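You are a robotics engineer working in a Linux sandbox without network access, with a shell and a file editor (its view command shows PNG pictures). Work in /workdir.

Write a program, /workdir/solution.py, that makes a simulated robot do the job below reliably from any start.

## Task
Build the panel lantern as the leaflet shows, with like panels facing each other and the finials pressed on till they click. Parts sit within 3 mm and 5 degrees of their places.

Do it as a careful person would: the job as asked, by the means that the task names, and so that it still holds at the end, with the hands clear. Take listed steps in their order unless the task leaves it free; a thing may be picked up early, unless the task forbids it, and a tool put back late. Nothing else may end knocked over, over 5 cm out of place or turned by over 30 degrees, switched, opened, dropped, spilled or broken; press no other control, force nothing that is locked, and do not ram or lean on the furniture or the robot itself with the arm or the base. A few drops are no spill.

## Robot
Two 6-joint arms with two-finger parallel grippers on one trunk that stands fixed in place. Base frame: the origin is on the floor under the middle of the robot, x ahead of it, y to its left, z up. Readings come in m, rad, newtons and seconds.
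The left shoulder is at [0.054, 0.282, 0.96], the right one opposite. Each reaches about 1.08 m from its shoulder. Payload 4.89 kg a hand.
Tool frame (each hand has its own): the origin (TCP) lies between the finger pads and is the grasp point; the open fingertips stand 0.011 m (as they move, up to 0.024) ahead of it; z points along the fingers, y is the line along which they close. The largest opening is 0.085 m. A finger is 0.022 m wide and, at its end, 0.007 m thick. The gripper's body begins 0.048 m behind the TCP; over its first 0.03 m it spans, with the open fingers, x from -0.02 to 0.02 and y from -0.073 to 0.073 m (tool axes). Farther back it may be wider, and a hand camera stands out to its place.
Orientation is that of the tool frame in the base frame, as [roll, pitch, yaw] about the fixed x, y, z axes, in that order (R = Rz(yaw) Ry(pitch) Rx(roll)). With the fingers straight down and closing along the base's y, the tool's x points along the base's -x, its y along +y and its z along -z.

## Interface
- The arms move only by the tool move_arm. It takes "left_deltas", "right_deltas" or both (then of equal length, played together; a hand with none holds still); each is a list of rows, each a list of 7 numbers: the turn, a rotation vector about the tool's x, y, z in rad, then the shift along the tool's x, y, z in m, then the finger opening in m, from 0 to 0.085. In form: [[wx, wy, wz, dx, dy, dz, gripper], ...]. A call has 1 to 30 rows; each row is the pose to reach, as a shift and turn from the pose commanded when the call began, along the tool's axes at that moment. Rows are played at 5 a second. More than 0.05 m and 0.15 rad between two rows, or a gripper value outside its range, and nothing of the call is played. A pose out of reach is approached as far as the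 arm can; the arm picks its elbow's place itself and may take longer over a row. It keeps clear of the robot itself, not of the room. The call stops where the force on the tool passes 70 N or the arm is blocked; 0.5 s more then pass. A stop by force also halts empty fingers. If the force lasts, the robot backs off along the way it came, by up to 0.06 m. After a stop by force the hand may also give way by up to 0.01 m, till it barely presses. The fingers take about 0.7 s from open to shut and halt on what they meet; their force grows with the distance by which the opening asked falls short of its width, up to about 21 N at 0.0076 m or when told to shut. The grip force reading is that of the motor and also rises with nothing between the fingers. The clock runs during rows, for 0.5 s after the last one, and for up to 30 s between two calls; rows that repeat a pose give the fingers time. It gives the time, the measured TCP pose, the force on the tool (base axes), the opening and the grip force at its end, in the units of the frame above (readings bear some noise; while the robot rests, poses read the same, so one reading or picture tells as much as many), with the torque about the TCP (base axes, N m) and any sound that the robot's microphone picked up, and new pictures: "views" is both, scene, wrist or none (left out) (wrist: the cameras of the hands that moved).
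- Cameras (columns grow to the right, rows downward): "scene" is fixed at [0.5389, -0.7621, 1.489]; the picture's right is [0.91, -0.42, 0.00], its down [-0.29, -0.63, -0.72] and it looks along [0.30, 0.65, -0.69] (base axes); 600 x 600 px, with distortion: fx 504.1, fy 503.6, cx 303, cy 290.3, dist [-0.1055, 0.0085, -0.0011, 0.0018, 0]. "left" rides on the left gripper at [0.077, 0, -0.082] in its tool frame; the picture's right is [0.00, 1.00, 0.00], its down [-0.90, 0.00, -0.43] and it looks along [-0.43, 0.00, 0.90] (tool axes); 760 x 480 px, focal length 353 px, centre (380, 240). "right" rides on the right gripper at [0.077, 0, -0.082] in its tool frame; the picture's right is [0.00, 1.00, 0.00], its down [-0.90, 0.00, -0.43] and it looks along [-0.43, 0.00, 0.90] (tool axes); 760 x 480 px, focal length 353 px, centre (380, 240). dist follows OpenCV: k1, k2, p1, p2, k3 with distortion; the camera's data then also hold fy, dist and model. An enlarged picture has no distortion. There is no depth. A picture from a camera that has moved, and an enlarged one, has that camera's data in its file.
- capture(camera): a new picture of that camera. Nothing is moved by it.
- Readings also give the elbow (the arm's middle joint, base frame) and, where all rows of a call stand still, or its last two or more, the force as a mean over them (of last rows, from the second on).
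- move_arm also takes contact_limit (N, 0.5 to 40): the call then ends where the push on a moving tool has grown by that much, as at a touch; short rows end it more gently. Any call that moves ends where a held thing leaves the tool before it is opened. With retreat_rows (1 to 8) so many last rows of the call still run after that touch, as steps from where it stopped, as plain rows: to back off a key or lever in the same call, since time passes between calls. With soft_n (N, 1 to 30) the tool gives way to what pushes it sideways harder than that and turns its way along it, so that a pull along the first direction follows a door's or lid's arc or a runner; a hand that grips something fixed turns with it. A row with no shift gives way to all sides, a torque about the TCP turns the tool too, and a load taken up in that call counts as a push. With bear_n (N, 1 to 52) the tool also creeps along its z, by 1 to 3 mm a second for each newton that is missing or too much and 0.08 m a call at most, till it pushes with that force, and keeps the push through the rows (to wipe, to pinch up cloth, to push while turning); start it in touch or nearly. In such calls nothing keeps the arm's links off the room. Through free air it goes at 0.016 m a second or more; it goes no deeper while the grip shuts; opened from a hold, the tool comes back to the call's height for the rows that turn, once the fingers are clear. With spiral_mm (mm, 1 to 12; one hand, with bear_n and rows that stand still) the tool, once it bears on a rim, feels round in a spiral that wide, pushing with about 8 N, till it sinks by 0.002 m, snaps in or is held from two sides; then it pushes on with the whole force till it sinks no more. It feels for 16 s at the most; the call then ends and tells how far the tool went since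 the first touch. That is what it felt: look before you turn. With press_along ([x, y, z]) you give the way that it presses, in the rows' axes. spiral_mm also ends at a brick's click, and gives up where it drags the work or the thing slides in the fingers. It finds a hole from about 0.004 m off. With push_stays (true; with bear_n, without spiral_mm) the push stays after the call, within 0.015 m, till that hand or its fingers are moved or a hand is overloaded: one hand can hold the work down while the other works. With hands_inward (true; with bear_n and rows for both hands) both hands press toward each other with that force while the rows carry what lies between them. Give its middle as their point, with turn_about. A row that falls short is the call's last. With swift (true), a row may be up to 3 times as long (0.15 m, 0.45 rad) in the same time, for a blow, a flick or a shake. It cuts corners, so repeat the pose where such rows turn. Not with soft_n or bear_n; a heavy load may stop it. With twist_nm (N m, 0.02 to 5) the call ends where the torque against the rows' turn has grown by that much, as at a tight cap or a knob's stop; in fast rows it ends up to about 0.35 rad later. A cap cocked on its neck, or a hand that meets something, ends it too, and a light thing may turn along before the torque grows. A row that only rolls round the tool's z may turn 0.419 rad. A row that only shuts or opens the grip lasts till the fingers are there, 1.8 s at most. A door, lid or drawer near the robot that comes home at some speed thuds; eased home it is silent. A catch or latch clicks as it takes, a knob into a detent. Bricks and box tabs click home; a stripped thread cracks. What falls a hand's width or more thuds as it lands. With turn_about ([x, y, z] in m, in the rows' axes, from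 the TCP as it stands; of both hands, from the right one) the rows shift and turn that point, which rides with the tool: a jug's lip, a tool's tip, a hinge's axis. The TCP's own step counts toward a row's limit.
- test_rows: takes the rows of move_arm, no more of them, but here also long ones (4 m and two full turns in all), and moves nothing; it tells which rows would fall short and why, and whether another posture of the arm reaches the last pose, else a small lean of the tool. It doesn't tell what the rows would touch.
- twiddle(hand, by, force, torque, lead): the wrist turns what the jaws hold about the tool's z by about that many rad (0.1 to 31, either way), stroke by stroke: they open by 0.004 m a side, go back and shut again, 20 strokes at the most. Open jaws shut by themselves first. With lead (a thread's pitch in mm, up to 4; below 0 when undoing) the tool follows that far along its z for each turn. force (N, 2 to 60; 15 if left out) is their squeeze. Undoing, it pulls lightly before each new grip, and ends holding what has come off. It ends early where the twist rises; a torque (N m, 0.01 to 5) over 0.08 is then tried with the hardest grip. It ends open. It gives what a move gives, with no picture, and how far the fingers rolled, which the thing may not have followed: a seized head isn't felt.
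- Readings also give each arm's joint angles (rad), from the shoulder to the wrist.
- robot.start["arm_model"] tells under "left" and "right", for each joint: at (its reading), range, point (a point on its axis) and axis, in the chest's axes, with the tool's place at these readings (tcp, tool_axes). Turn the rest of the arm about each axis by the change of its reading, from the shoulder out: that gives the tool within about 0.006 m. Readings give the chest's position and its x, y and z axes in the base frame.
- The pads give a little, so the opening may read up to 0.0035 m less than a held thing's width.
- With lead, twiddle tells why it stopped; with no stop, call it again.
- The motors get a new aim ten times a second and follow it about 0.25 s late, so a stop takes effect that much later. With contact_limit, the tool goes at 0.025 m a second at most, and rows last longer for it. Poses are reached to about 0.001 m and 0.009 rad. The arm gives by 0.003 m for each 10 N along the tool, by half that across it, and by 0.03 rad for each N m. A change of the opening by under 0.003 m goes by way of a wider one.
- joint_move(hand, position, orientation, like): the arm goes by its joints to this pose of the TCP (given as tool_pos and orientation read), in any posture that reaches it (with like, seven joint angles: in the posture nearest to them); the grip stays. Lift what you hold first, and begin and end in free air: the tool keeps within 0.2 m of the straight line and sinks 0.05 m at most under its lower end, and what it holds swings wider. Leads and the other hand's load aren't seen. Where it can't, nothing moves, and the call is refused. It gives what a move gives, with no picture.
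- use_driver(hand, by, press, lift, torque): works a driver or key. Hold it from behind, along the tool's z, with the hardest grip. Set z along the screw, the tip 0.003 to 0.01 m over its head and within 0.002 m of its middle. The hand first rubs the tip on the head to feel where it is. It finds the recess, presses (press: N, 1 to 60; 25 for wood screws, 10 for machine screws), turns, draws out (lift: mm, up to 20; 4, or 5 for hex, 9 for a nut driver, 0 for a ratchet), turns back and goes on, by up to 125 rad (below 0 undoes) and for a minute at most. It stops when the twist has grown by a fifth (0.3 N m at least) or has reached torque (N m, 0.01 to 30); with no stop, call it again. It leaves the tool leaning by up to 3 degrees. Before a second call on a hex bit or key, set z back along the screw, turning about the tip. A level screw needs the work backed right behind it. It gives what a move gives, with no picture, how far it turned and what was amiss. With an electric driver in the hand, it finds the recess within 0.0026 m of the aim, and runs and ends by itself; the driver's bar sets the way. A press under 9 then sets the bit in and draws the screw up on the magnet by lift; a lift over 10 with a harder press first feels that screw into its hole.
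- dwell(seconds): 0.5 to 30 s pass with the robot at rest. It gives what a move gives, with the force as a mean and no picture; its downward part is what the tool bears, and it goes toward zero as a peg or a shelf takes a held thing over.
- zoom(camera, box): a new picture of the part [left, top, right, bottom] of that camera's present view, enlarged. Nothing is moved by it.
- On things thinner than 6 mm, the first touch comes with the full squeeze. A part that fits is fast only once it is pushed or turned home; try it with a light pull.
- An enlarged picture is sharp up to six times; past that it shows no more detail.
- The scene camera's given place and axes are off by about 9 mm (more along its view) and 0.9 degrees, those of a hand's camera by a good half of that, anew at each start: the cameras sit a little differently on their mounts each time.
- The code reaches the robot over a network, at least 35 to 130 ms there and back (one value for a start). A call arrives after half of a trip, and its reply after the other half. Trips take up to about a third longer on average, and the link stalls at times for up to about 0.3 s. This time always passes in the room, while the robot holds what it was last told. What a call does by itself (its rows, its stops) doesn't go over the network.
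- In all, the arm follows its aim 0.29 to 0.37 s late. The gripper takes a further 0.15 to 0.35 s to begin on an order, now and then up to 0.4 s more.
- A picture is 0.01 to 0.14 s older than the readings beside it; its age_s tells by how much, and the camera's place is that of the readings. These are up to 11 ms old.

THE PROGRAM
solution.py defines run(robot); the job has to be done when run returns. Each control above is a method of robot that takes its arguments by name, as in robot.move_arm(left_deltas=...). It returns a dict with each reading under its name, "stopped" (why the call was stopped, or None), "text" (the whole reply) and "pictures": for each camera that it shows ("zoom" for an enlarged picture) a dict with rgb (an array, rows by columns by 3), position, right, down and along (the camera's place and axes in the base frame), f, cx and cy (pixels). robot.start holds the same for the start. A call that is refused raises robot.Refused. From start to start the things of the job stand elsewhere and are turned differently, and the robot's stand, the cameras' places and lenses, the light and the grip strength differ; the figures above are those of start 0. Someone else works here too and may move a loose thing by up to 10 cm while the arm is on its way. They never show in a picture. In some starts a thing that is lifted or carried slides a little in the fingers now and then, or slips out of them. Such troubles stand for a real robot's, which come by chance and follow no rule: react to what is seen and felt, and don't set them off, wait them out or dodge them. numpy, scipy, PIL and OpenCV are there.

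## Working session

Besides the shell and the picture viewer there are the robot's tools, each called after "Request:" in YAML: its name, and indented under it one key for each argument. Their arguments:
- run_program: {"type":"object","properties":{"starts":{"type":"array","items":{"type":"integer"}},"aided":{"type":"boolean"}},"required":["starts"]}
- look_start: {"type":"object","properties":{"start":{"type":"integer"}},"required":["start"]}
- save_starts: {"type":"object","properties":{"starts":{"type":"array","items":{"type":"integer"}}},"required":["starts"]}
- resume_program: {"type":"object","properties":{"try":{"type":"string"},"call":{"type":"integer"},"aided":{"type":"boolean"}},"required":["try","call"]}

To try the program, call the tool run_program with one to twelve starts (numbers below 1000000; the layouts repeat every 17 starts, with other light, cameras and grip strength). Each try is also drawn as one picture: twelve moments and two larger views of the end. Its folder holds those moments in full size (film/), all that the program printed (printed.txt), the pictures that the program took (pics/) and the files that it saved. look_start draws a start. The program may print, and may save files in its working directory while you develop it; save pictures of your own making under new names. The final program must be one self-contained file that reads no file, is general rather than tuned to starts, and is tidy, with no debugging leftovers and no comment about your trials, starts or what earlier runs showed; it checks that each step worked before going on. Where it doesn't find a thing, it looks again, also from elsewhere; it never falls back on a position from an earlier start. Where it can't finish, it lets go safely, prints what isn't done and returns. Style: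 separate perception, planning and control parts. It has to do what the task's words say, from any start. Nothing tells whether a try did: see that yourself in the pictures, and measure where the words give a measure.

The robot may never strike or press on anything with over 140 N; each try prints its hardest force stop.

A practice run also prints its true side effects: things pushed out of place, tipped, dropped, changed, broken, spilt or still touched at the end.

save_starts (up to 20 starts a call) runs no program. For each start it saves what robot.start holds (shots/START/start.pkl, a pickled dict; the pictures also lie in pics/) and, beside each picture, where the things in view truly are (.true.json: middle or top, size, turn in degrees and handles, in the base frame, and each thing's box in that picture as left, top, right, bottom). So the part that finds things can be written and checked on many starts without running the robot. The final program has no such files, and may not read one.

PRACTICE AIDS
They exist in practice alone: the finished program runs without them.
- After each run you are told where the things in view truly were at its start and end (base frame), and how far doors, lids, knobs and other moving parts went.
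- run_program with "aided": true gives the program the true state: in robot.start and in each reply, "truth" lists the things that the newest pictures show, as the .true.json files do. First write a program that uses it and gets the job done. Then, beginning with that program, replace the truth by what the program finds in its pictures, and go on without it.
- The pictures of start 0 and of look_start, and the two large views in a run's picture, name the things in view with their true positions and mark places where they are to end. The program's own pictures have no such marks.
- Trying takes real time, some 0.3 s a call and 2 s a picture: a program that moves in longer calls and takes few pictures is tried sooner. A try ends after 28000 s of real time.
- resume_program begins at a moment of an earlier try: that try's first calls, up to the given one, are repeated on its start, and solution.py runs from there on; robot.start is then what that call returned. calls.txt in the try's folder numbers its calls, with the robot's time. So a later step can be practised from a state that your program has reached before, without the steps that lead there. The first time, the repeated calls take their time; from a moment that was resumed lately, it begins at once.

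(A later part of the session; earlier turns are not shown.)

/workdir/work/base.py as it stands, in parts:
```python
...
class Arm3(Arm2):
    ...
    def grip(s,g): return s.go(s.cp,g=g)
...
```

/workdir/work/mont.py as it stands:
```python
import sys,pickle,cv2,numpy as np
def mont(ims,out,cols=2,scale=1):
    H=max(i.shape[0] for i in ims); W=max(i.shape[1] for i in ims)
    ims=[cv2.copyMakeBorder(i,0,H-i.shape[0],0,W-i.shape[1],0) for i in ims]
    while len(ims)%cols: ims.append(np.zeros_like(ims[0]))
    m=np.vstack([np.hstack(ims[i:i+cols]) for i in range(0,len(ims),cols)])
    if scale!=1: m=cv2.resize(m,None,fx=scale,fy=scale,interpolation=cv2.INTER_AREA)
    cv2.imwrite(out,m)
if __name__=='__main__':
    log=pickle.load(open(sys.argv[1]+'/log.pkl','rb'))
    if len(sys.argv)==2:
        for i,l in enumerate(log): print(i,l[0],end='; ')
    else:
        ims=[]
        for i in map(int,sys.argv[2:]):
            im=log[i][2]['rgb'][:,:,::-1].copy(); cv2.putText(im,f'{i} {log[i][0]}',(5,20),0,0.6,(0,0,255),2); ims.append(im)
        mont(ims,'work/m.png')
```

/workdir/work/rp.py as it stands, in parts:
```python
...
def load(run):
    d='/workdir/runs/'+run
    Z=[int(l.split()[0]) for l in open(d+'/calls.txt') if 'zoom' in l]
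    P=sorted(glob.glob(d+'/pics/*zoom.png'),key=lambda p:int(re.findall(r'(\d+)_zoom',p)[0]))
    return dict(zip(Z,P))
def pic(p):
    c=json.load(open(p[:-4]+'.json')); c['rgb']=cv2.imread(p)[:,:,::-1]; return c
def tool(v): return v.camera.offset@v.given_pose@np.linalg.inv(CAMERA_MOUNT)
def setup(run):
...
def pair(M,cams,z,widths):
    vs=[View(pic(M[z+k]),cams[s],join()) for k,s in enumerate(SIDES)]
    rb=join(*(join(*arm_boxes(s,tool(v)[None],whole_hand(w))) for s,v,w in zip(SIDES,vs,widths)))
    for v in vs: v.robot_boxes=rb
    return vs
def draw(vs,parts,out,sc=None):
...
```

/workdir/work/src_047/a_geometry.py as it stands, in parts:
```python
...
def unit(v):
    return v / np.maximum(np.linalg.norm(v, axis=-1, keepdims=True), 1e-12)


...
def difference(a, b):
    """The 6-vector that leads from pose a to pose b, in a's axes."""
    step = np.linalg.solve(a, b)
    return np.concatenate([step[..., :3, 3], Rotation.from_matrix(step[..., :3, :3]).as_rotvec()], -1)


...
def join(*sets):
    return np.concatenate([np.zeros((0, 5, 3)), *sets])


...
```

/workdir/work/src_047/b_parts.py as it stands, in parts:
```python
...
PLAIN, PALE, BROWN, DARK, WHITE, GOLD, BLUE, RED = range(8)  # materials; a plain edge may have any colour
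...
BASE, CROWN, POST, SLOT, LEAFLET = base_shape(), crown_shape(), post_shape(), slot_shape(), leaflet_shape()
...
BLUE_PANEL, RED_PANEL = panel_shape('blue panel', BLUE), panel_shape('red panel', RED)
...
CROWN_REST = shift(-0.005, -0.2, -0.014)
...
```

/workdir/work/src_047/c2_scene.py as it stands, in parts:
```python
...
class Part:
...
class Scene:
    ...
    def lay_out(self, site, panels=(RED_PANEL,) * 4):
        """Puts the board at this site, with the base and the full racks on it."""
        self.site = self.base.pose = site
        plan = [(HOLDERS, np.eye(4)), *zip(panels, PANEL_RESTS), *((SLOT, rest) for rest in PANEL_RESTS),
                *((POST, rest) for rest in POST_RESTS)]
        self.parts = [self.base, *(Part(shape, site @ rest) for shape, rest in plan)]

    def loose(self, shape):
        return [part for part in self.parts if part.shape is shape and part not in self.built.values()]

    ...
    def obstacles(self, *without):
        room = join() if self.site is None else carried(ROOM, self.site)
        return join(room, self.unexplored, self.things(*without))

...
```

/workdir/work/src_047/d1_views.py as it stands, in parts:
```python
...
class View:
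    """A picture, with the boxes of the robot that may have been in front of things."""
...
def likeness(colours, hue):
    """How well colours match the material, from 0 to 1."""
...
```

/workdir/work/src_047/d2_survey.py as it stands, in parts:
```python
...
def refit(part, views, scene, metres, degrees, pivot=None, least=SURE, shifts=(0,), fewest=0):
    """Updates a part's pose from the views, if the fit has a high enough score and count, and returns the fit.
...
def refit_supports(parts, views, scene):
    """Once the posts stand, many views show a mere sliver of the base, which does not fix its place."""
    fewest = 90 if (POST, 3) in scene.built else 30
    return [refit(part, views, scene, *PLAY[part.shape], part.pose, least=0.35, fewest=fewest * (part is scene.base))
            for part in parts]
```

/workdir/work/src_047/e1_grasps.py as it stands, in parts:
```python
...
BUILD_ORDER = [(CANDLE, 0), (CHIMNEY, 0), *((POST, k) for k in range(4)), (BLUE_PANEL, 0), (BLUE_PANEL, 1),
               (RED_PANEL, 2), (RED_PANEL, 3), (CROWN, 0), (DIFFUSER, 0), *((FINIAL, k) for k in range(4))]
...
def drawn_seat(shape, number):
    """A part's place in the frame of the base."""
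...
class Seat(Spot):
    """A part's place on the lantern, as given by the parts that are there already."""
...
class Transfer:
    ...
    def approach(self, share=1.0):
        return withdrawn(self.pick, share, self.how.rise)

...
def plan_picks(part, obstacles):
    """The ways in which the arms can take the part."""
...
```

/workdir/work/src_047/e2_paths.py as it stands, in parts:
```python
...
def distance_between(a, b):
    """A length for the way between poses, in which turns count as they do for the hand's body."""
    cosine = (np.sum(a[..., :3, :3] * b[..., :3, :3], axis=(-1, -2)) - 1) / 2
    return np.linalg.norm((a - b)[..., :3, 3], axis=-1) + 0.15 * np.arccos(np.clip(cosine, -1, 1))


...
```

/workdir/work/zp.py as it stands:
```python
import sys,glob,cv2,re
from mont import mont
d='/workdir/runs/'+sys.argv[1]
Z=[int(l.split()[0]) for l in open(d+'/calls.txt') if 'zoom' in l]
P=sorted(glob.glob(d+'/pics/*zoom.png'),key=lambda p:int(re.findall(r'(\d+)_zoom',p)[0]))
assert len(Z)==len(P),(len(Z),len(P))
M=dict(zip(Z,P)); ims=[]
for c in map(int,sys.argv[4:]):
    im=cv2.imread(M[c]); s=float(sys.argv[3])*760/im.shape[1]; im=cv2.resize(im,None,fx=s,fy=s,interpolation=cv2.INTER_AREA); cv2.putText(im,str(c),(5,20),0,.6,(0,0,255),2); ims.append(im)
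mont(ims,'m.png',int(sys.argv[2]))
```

View /workdir/work/m.png

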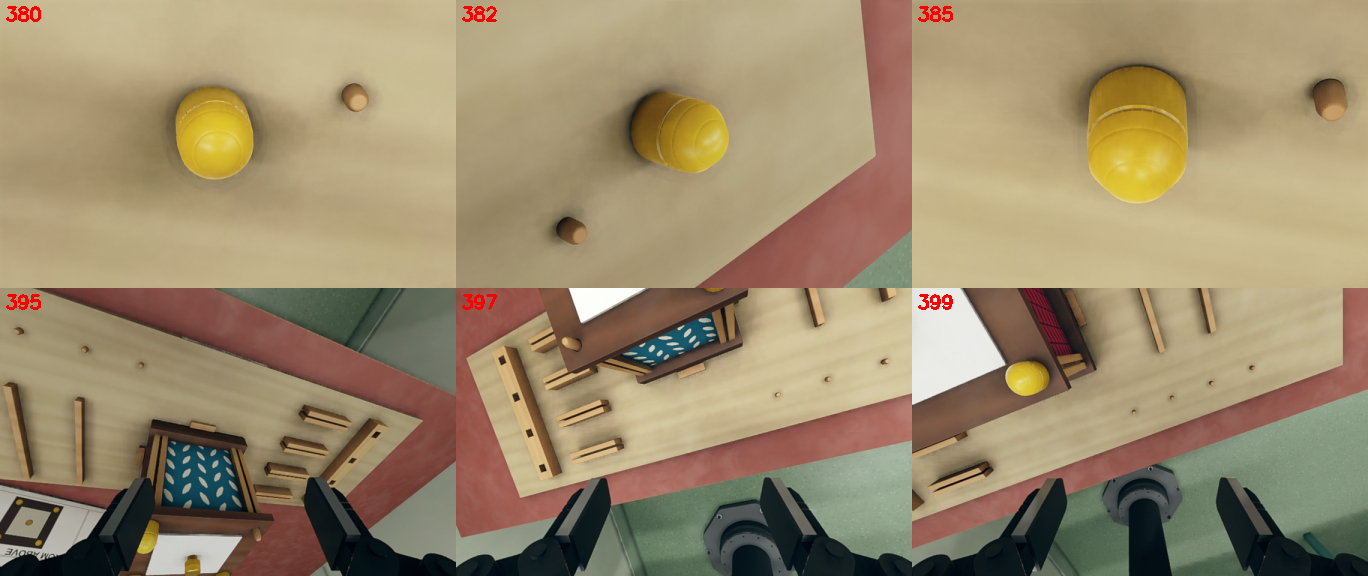

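```bash
cd /workdir/work; grep "zoom" ../runs/047_start1506/calls.txt | awk '{printf "%s(%s) ",$1,$2}'; echo; grep "zoom" ../runs/047_start1502/calls.txt | awk '{printf "%s(%s) ",$1,$2}'
```

```text
2(4.6) 4(6.4) 7(12.2) 9(14.9) 11(18.1) 13(20.9) 16(30.1) 18(33.0) 20(36.1) 22(38.9) 24(48.5) 26(52.5) 29(58.9) 35(74.7) 36(74.8) 44(87.4) 45(87.5) 48(91.9) 50(95.1) 53(102.7) 59(118.3) 60(118.4) 68(133.7) 69(133.8) 72(139.3) 81(166.6) 82(166.7) 90(181.7) 91(181.8) 93(186.3) 99(204.8) 100(204.9) 108(220.2) 109(220.2) 111(224.5) 118(247.6) 119(247.7) 127(263.1) 128(263.2) 130(268.6) 136(283.4) 137(283.5) 145(298.6) 146(298.6) 149(306.5) 155(321.3) 156(321.4) 161(332.6) 162(332.7) 166(342.1) 167(342.2) 169(346.3) 175(359.8) 176(359.8) 181(370.9) 182(371.0) 187(382.5) 188(382.6) 192(396.8) 199(417.6) 200(417.6) 205(428.9) 206(429.0) 211(440.8) 212(440.8) 215(447.7) 223(471.1) 224(471.2) 230(483.7) 233(492.9) 235(494.8) 238(503.7) 240(507.8) 243(515.7) 245(518.1) 247(525.9) 249(529.5) 253(540.2) 260(566.4) 261(566.5) 280(596.5) 281(596.6) 300(629.0) 301(629.1) 309(644.4) 310(644.5) 312(647.2) 314(649.8) 317(653.3) 324(675.3) 325(675.4) 330(686.6) 331(686.7) 336(698.2) 337(698.3) 340(703.3) 348(726.8) 349(726.8) 357(742.0) 358(742.1) 361(747.1) 363(751.2) 366(759.2) 373(780.6) 374(780.9) 384(797.2) 385(797.3) 388(804.5) 390(809.3) 393(816.1) 399(830.3) 400(830.4) 408(843.8) 409(843.9) 411(849.9) 413(853.5) 416(862.7) 424(887.8) 425(887.9) 433(901.7) 434(901.8) 436(906.7) 438(912.3) 441(921.7) 448(941.6) 449(941.7) 457(955.1) 458(955.2) 461(959.8) 463(965.5) 466(974.2) 473(997.1) 474(997.2) 482(1010.7) 483(1010.8) 486(1014.8) 488(1020.3) 
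2(2.6) 4(4.5) 7(10.5) 9(13.3) 11(16.6) 13(19.5) 16(28.9) 18(31.8) 20(35.0) 22(37.9) 24(45.8) 26(49.2) 30(57.4) 36(75.1) 37(75.2) 45(88.6) 46(88.7) 49(92.8) 51(97.1) 54(104.2) 60(119.3) 61(119.4) 69(135.1) 70(135.2) 73(141.1) 82(169.3) 83(169.4) 91(185.1) 92(185.2) 94(190.5) 100(209.2) 101(209.4) 109(224.8) 110(224.9) 112(229.9) 119(253.4) 120(253.5) 128(269.1) 129(269.2) 131(274.0) 137(289.6) 138(289.7) 148(308.2) 149(308.4) 152(317.0) 158(332.2) 159(332.3) 164(343.8) 165(343.9) 169(353.4) 170(353.5) 172(357.3) 178(370.9) 179(371.1) 184(382.7) 185(382.9) 190(394.8) 191(394.9) 195(409.5) 202(430.6) 203(430.7) 208(442.1) 209(442.2) 214(454.0) 215(454.1) 218(459.5) 226(483.6) 227(483.8) 232(495.1) 233(495.2) 238(506.9) 239(507.0) 242(513.4) 250(536.8) 251(537.0) 259(552.8) 260(552.9) 263(558.3) 265(562.2) 268(570.3) 275(592.4) 276(592.5) 284(605.8) 285(605.9) 287(612.0) 289(617.7) 294(632.1) 300(651.0) 301(651.1) 309(664.7) 310(664.8) 312(670.0) 314(675.7) 317(684.7) 325(708.3) 326(708.4) 334(722.5) 335(722.6) 337(727.5) 339(731.0) 342(737.1) 349(758.3) 350(758.4) 358(772.4) 359(772.6) 362(777.9) 364(781.0) 367(788.8) 374(812.7) 375(812.9) 383(826.9) 384(827.0) 387(830.6) 389(836.0) 
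```

View /workdir/runs/047_start1506/film.png

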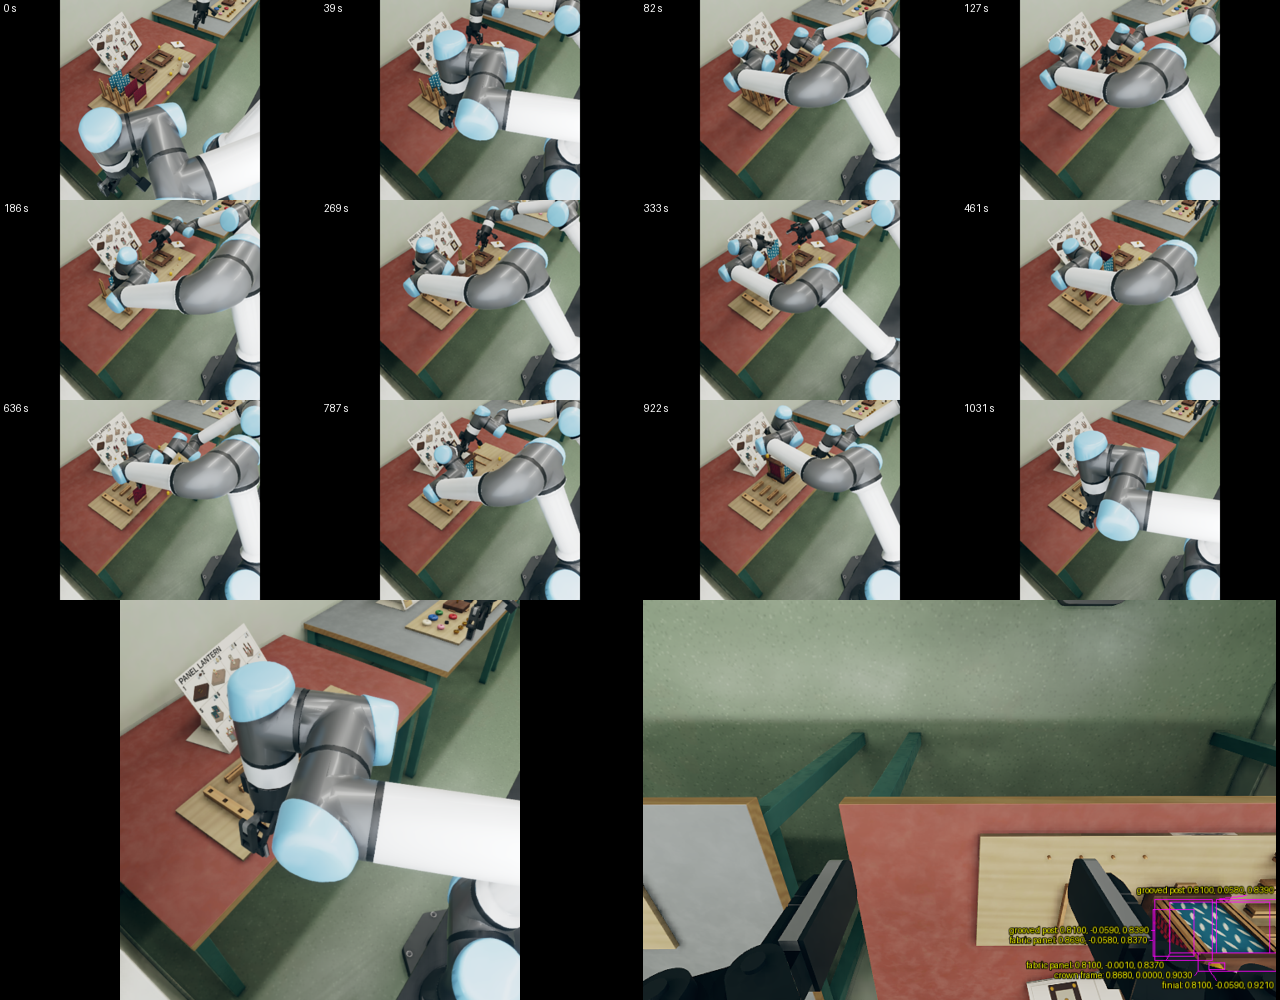

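```bash
cd /workdir/work; python3 zp.py 047_start1506 4 0.5 215 223 224 230 233 235 238 240 243 245 247 249 253 260 261 280 281 300 301 309 310 312 324 325 336 337 486 488; sed -n 215,253p ../runs/047_start1506/calls.txt | tr '\n' ';'
```

```text
215 447.7 s zoom;216 451.4 s move_arm;217 452.9 s move_arm;218 456.1 s move_arm;219 460.8 s move_arm;220 465.2 s move_arm;221 469.2 s move_arm;222 471.0 s move_arm;223 471.1 s zoom;224 471.2 s zoom;225 473.3 s move_arm;226 474.8 s move_arm;227 477.2 s move_arm;228 481.8 s move_arm;229 483.6 s move_arm;230 483.7 s zoom;231 489.3 s move_arm;232 492.8 s move_arm;233 492.9 s zoom;234 494.7 s move_arm;235 494.8 s zoom;236 500.8 s move_arm;237 503.6 s move_arm;238 503.7 s zoom;239 507.7 s move_arm;240 507.8 s zoom;241 511.9 s move_arm;242 515.6 s move_arm;243 515.7 s zoom;244 518.0 s move_arm;245 518.1 s zoom;246 525.8 s move_arm;247 525.9 s zoom;248 529.4 s move_arm;249 529.5 s zoom;250 532.1 s move_arm;251 538.9 s move_arm;252 540.1 s move_arm;253 540.2 s zoom;
```

View /workdir/work/m.png

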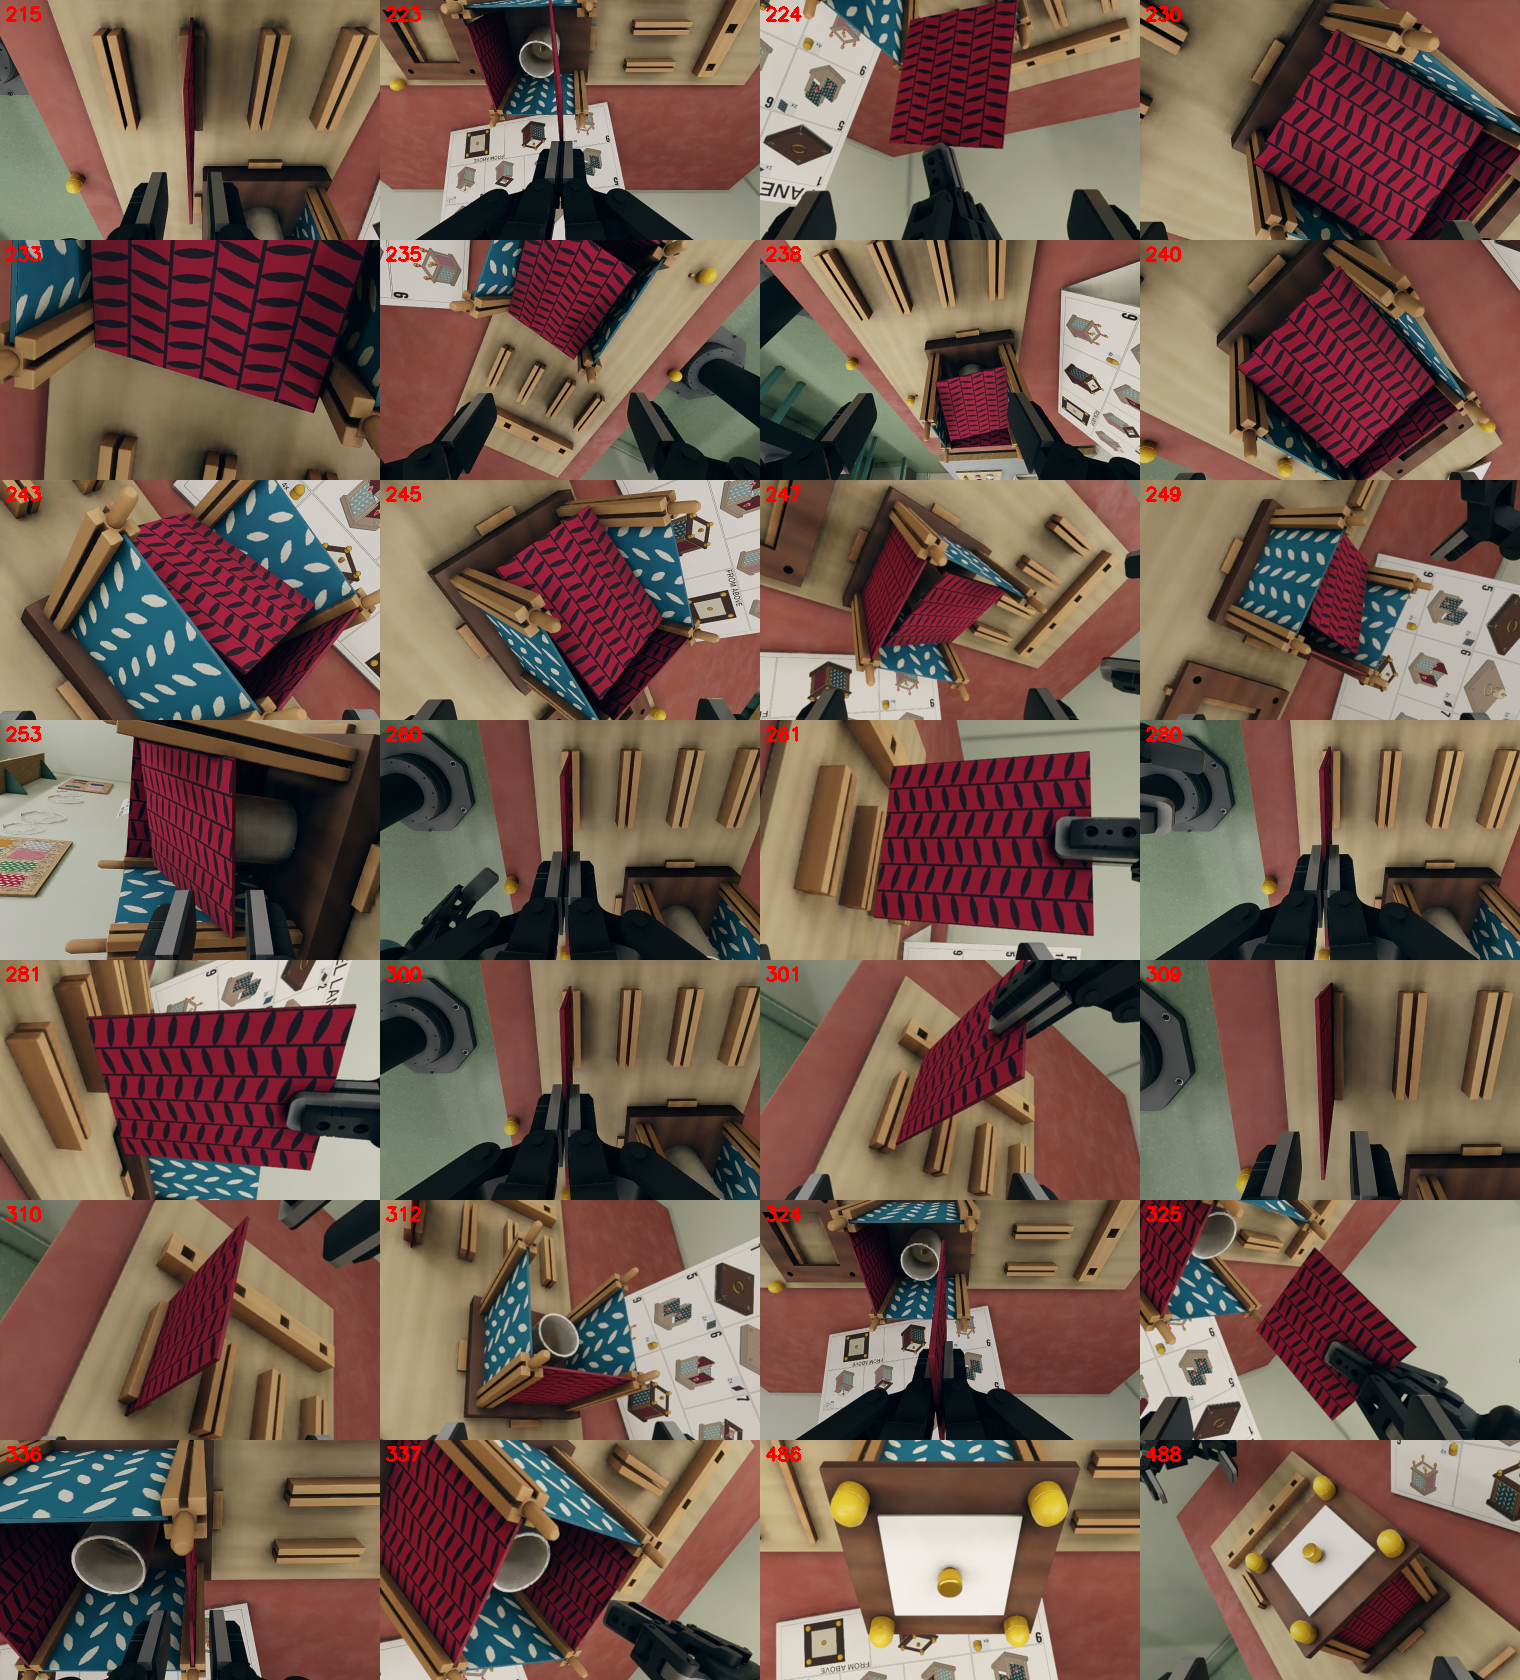

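```bash
cd /workdir/work; sed -n 1,83p src/e1_grasps.py; cat > t_1506.py <<'E'
from rp import *
run='047_start1506'
M,cams,sc=setup(run)
sc.lay_out(sc.site,(RED_PANEL,RED_PANEL,BLUE_PANEL,BLUE_PANEL)); sc.unexplored=join()
sc.parts.append(Part(CROWN,sc.site@CROWN_REST))
for shape,k in BUILD_ORDER[:9]:
    if not sc.loose(shape): sc.parts.append(Part(shape,None))
    p=sc.loose(shape)[0]; p.pose=sc.site@drawn_seat(shape,k); sc.built[shape,k]=p
part=sc.loose(RED_PANEL)[0]
v=View(pic(M[215]),cams['left'],join()); ap=tool(v)
print('part',(part.pose-sc.site)[:3,3]*1000,'approach',(ap-sc.site)[:3,3]*1000,ap[:3,2]*10)
picks=plan_picks(part,sc.obstacles(part)); t=min(picks,key=lambda t:distance_between(t.approach(),ap)); print(distance_between(t.approach(),ap),t.grip[:3,3]*1000,t.grip[:3,2]*10)
vs=pair(M,cams,223,(0.003,0.085)); T=tool(vs[0]); part.pose=T@np.linalg.inv(t.grip); p0=part.pose
print('expected',(part.pose-sc.site)[:3,3]*1000)
seat=Seat(sc,RED_PANEL,3)
print([(round(f.score,2),f.count) for f in refit_supports(seat.supports,vs,sc)])
way=T[:3,:3]@unit(T[2,:3]*[-1,0,-1])
for L in [(0.002,0.01,0.018,0.026),(0.034,),(0.042,),(0.05,)]:
  for m,d,l in (((0.0013, 0.0005, 0.0013), (0.7, 1.5, 1),0.35),((0.003, 0.001, 0.003), (1.5, 5, 1.5),0.45)):
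    part.pose=p0; f=refit(part,vs,sc,m,d,T,l,[x*way for x in L]); print(L,round(f.score,2),f.count,(f.pose-p0)[:3,3]*1000,np.degrees(difference(p0,f.pose)[3:]))
print([(round(f.score,2),f.count) for f in refit_supports(seat.supports,vs,sc)])
draw(vs,[part,Part(RED_PANEL,p0),*seat.posts],'m.png')
E
python3 t_1506.py
```

```text
# ======================================================================================
# Planning: where the parts belong, and how to take them there
# ======================================================================================

BUILD_ORDER = [(CANDLE, 0), (CHIMNEY, 0), *((POST, k) for k in range(4)), (BLUE_PANEL, 0), (BLUE_PANEL, 1),
               (RED_PANEL, 2), (RED_PANEL, 3), (CROWN, 0), (DIFFUSER, 0), *((FINIAL, k) for k in range(4))]
SLOTS = ((0, 1), (2, 3), (0, 2), (1, 3))  # the pairs of posts between which the panels go
PANELS = (BLUE_PANEL, RED_PANEL)
CROWN_LEVEL = SHOULDER - TENON
# By how much each part sinks into its place, and at which height over it it is measured.
SINKING = {CANDLE: (RING_HEIGHT, 0.033), CHIMNEY: (RING_HEIGHT, 0.067), POST: (TENON, 0.045),
           **{panel: (CROWN_LEVEL, 0.149) for panel in PANELS}, CROWN: (POST_HEIGHT - SHOULDER, 0.046),
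           DIFFUSER: (PLUG_HEIGHT, 0.033), FINIAL: (0.012, 0.034)}
# How far above its place a panel may be let go and by how much it may lean, the gentlest way first.
# The last one takes up all the play of the posts, which may then bind on the panel.
PANEL_STYLES = ((0, 0), (0.012, 0), (0.024, 0), (0.024, 1.5), (0.047, 2), (0.055, 2.3), (0.07, 2.8))


def drawn_seat(shape, number):
    """A part's place in the frame of the base."""
    posts = np.multiply(QUADRANTS, PITCH)
    if shape in PANELS:
        a, b = posts[list(SLOTS[number])]
        return shift(*(a + b) / 2) @ turn(UP, 90 * (a[0] == b[0]))
    return {POST: shift(*posts[number], -TENON), CROWN: shift(z=CROWN_LEVEL),
            DIFFUSER: shift(z=CROWN_LEVEL + CROWN_HEIGHT - PLUG_HEIGHT),
            FINIAL: shift(*posts[number], CROWN_LEVEL + CROWN_HEIGHT)}.get(shape, np.eye(4))


def spanning(frame_near, drawn, measured):
    """The frame, shifted and turned on the level, that lays the drawn points best on the measured ones."""
    a, b = (points[:, :2] - points[:, :2].mean(0) for points in (drawn, apply(np.linalg.inv(frame_near), measured)))
    turned = frame_near @ turn(UP, np.degrees(np.arctan2(np.sum(a[:, 0] * b[:, 1] - a[:, 1] * b[:, 0]), np.sum(a * b))))
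    return moved(turned, (measured - apply(turned, drawn)).mean(0) * [1, 1, 0])


class Spot:
    """A plain place where a part may be set down. Its pose is given in the frame of its support, if any."""

    posts, aside, styles, clicks = (), 0, ((0, 0),), False

    def __init__(self, shape, pose, depth=0.008, supports=()):
        self.shape, self.pose, self.supports = shape, pose, supports
        self.depth, self.hover = depth, depth + SLIDE + 0.01

    @property
    def home(self):
        """The part's pose when it is in."""
        return self.supports[0].pose @ self.pose if self.supports else self.pose

    @property
    def mouth(self):
        """The part's pose when it begins to go in."""
        return moved(self.home, self.depth * UP)

    @property
    def points(self):
        """The region where the part meets its place, to be looked at."""
        own = Part(self.shape, self.mouth).points
        low, high = own.min(0), own.max(0)
        return corners(block(*zip(low - (0.008, 0.008, 0), (*high[:2] + 0.008, low[2] + 0.025))))

    def leaning(self, lean, pose):
        """The motion that tips things toward the robot, about the lower edge of a panel at this pose.
        At the end of the arm's reach a panel goes in like that, and its posts give way with it."""
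        return pose @ turn(EX * np.sign(pose[0, 1]), lean) @ np.linalg.inv(pose)

    def track(self, drop=0.0, lean=0.0):
        """The part's poses on its way in: to be measured, hovering, entering, engaged and to be let go."""
        home, mouth = self.home, self.mouth
        hovering = moved(self.leaning(2.8 * lean, mouth) @ mouth, (self.hover - self.depth) * UP)
        inside = np.array([moved(mouth, -min(0.03, 0.7 * self.depth) * UP), moved(home, drop * UP)])
        return np.array([moved(hovering, self.aside), hovering, self.leaning(2 * lean, mouth) @ mouth,
                         *self.leaning(lean, home) @ inside])

    def holds(self, part):
        """Whether the part sits here. It cannot be too low, so that is put down to the pictures."""
        offset = part.middle - Part(self.shape, self.home).middle
        offset[2] = max(offset[2] - 0.0007, 0)
        tilt = angle_between((part.pose @ self.shape.turns)[:, :3, 2], self.home[:3, 2]).min()
        return np.linalg.norm(offset) < 0.0027 and tilt < 4.2


part [-84.4 190.1 -26. ] approach [-85.  200.5 128. ] [-0.  -2.6 -9.6]
0.0039231381258074734 [-3.9  0.  97. ] [ 2.6  0.  -9.7]
expected [  2.1  36.8 152.1]
[(np.float64(0.87), 16), (np.float64(0.66), 248), (np.float64(0.45), 132)]
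(0.002, 0.01, 0.018, 0.026) 0.47 228 [-21.2  -8.3 -25.6] [-4.9 11.9  1.7]
(0.002, 0.01, 0.018, 0.026) 0.54 240 [-25.2 -10.  -43.1] [-4.7 12.2  1.6]
(0.034,) 0.49 234 [-22.6  -9.2 -35. ] [-4.8 11.6  1.8]
(0.034,) 0.58 236 [-28.4 -10.1 -43.4] [-4.9 14.1  2. ]
(0.042,) 0.58 236 [-24.9  -9.9 -45.6] [-4.4 11.6  1.6]
(0.042,) 0.71 245 [-28.5 -13.1 -42.7] [-6.  13.5 -0.4]
(0.05,) 0.43 239 [ -9.5  -9.5 -48.9] [-4.3  3.7  2.7]
(0.05,) 0.7 205 [-28.2 -12.5 -43.1] [-5.9 13.7  0.2]
[(np.float64(0.87), 15), (np.float64(0.77), 197), (np.float64(0.38), 71)]
```

View /workdir/work/m.png

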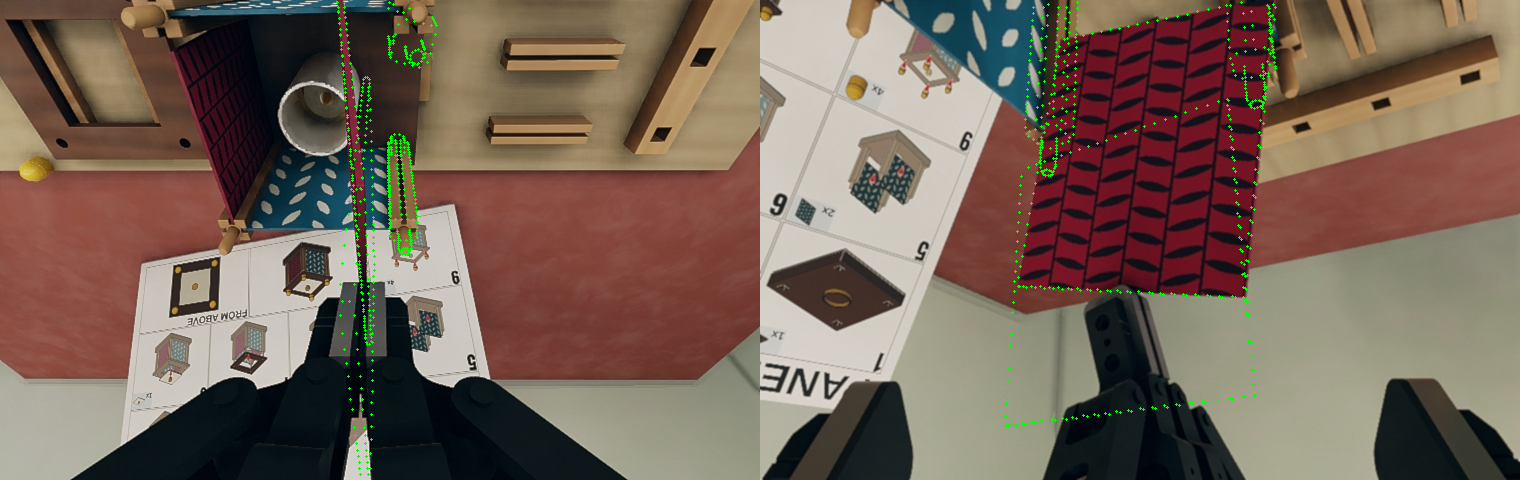

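```bash
cd /workdir/work; cat ends.py; cat > ends2.py <<'E'
import sys,glob,cv2,re,numpy as np
from rp import *
from mont import mont
ims=[]
for d in sorted(glob.glob('/workdir/runs/'+sys.argv[1])):
    run=d.split('/')[-1]; M=load(run); Z=list(M)
    def red_blue(z):
        c=cv2.imread(M[z])[::4,::4,::-1].astype(float); return likeness(c,RED).mean(),likeness(c,BLUE).mean()
    pairs=[z for z in Z if z+1 in M]
    # the checks after the panels come in runs of three pairs; take the last such run
    runs=[pairs[i+2] for i in range(len(pairs)-2) if Z.index(pairs[i+2])-Z.index(pairs[i])==4 and pairs[i+1]-pairs[i]<=9 and pairs[i+2]-pairs[i+1]<=7]
    z=runs[-1]
    for c in (z+1,Z[-2]):
        im=cv2.imread(M[c]); im=cv2.resize(im,(400,253),interpolation=cv2.INTER_AREA); cv2.putText(im,run[-4:]+' #%d'%c,(5,20),0,.6,(0,0,255),2); ims.append(im)
mont(ims,'m.png',4)
E
python3 ends2.py '047*'
```

```text
import sys,glob,cv2,json,numpy as np
from mont import mont
ims=[]
for d in sorted(glob.glob('/workdir/runs/'+sys.argv[1])):
    # the picture that shows most blue AND red inside a zoom aimed at the lantern, before the diffuser closes it
    P=sorted(glob.glob(d+'/pics/*zoom*.png')); best=None
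    for p in P[len(P)//2:-22]:
        c=json.load(open(p[:-4]+'.json')); im=cv2.imread(p).astype(int); b,g,r=im[...,0],im[...,1],im[...,2]
        blue=((b>r*1.6)&(b>60)).mean(); red=((r>g*2.2)&(r>50)&(b>g)).mean(); s=min(blue,red)*(-c['along'][2])**3
        if best is None or s>best[0]: best=(s,p)
    im=cv2.resize(cv2.imread(best[1]),None,fx=.42,fy=.42,interpolation=cv2.INTER_AREA); cv2.putText(im,d[-3:],(4,18),0,.6,(0,0,255),2)
    e=cv2.imread(sorted(glob.glob(d+'/film/*.png'))[-1]); e=cv2.resize(e,(im.shape[0],im.shape[0]),interpolation=cv2.INTER_AREA)
    ims.append(np.hstack([im,e]))
mont(ims,'m.png',3)
```

View /workdir/work/m.png

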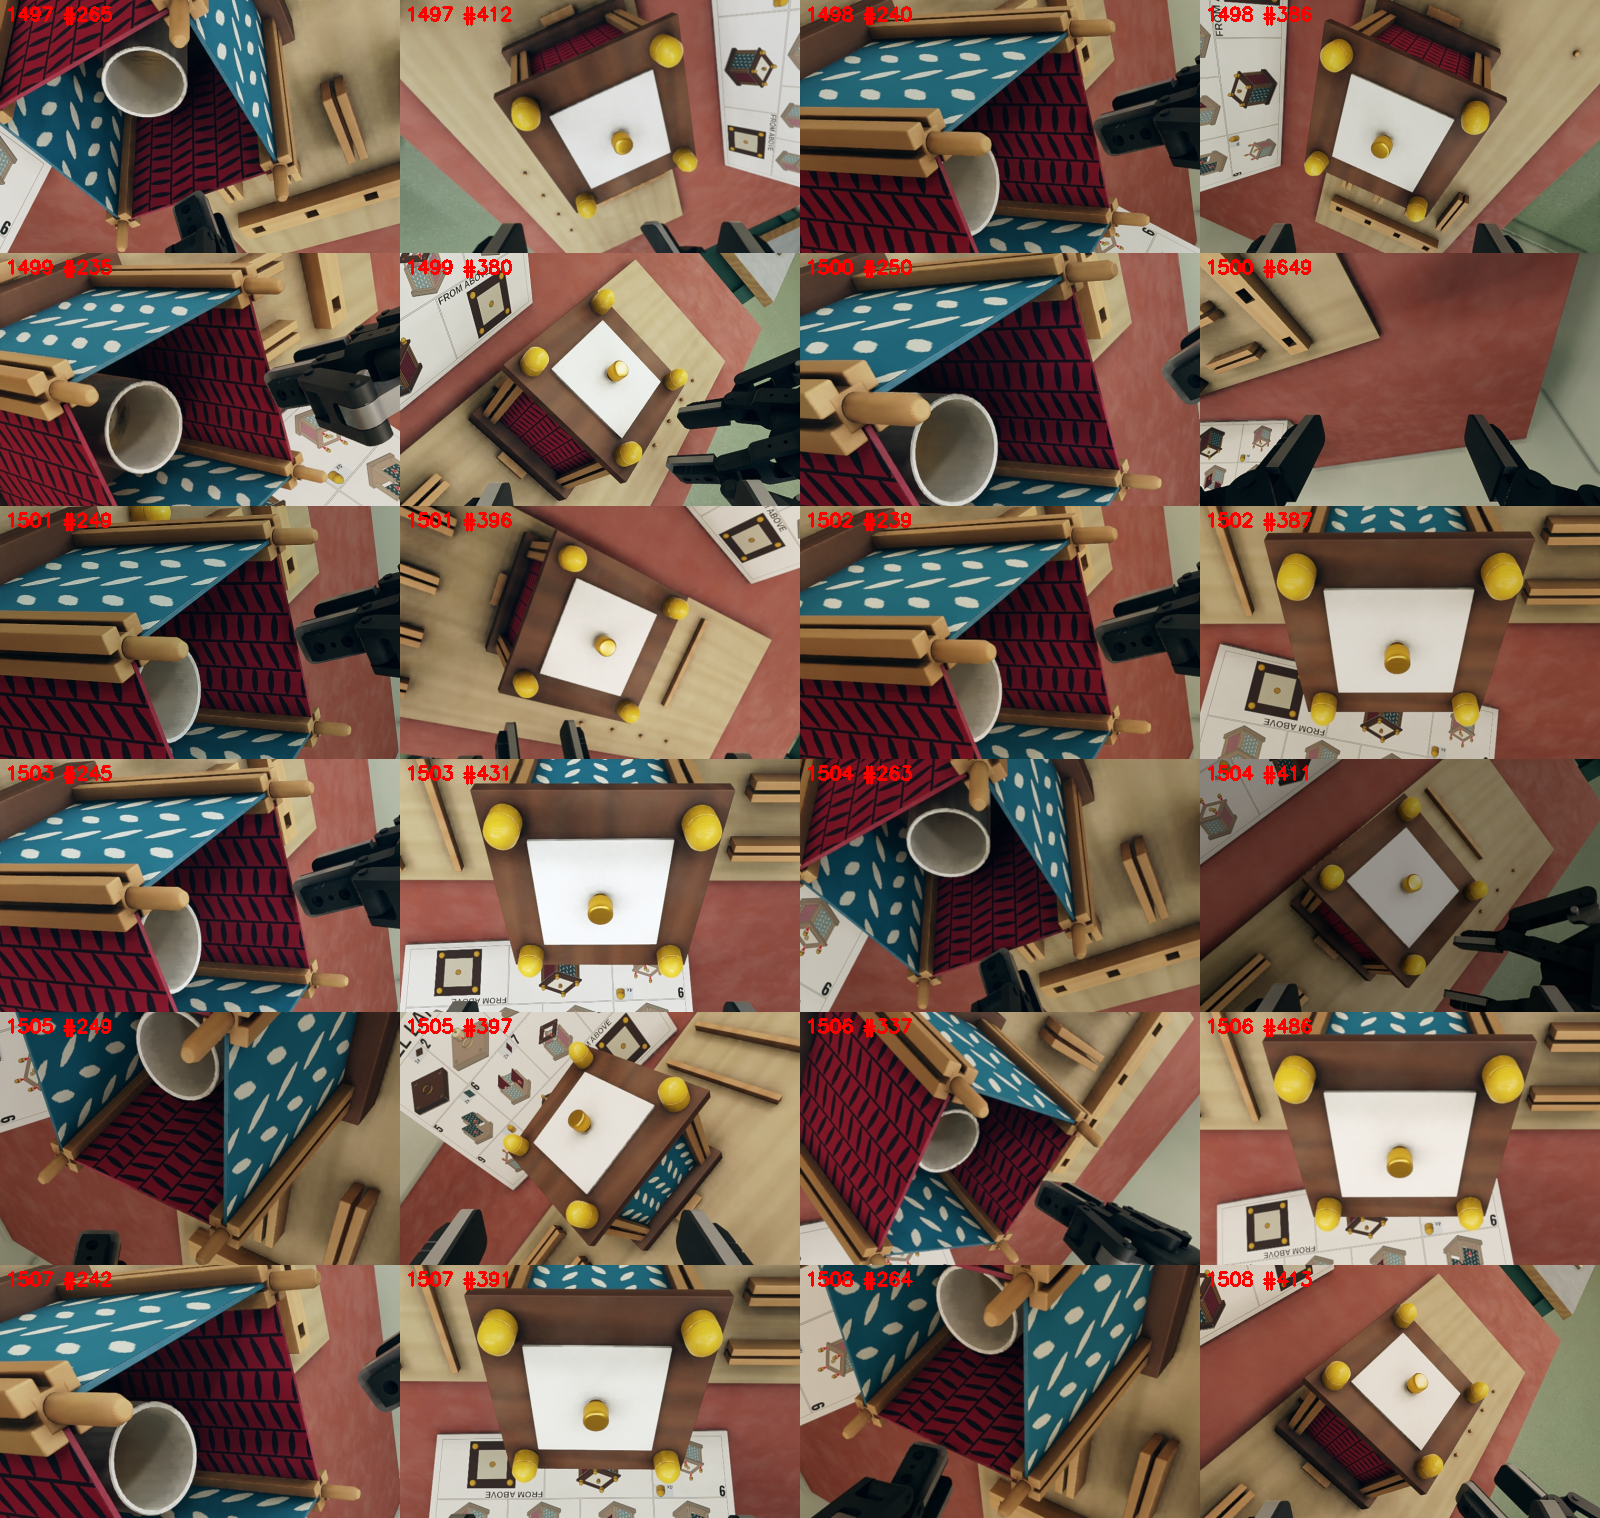

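```bash
cd /workdir; cmp solution.py runs/047_start1508/solution.py && echo same-as-tested; wc -l solution.py; sed -n 1,32p solution.py; grep -nE "open\(|pickle|json|truth|imwrite|imread|sleep|TODO|debug|print\(" solution.py; grep -niE "#.*(start [0-9]|trial|earlier run|try [0-9])" solution.py
```

```text
same-as-tested
2275 solution.py
"""Builds the panel lantern: candle, chimney, posts, panels, crown, diffuser and finials.

The hand cameras are calibrated on the lantern's base and all parts are found by fitting their
edges to pictures. Each part is fetched with a planned grasp, measured in the hand just above its
place, felt into it with a light force and checked after the hand has let go.

Lengths are in metres, angles in degrees unless named otherwise, poses are 4 x 4 matrices.
"""
import contextlib
import itertools
import re
from dataclasses import dataclass, field, replace

import cv2
import numpy as np
from scipy import ndimage
from scipy.optimize import least_squares
from scipy.spatial.transform import Rotation

# ======================================================================================
# Geometry: poses and oriented boxes
# ======================================================================================

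EX, EY, UP = np.eye(3)


def unit(v):
    return v / np.maximum(np.linalg.norm(v, axis=-1, keepdims=True), 1e-12)


def frame(origin=(0, 0, 0), axes=np.eye(3)):
    pose = np.tile(np.eye(4), (*np.broadcast_shapes(np.shape(origin)[:-1], np.shape(axes)[:-2]), 1, 1))
2251:                print(f'Trying again: {mishap}.')
2270:        print(f'Giving up: {mishap}.')
2275:    print(f'Not done: {", ".join(missing)}.' if missing else 'The lantern is built.')
```

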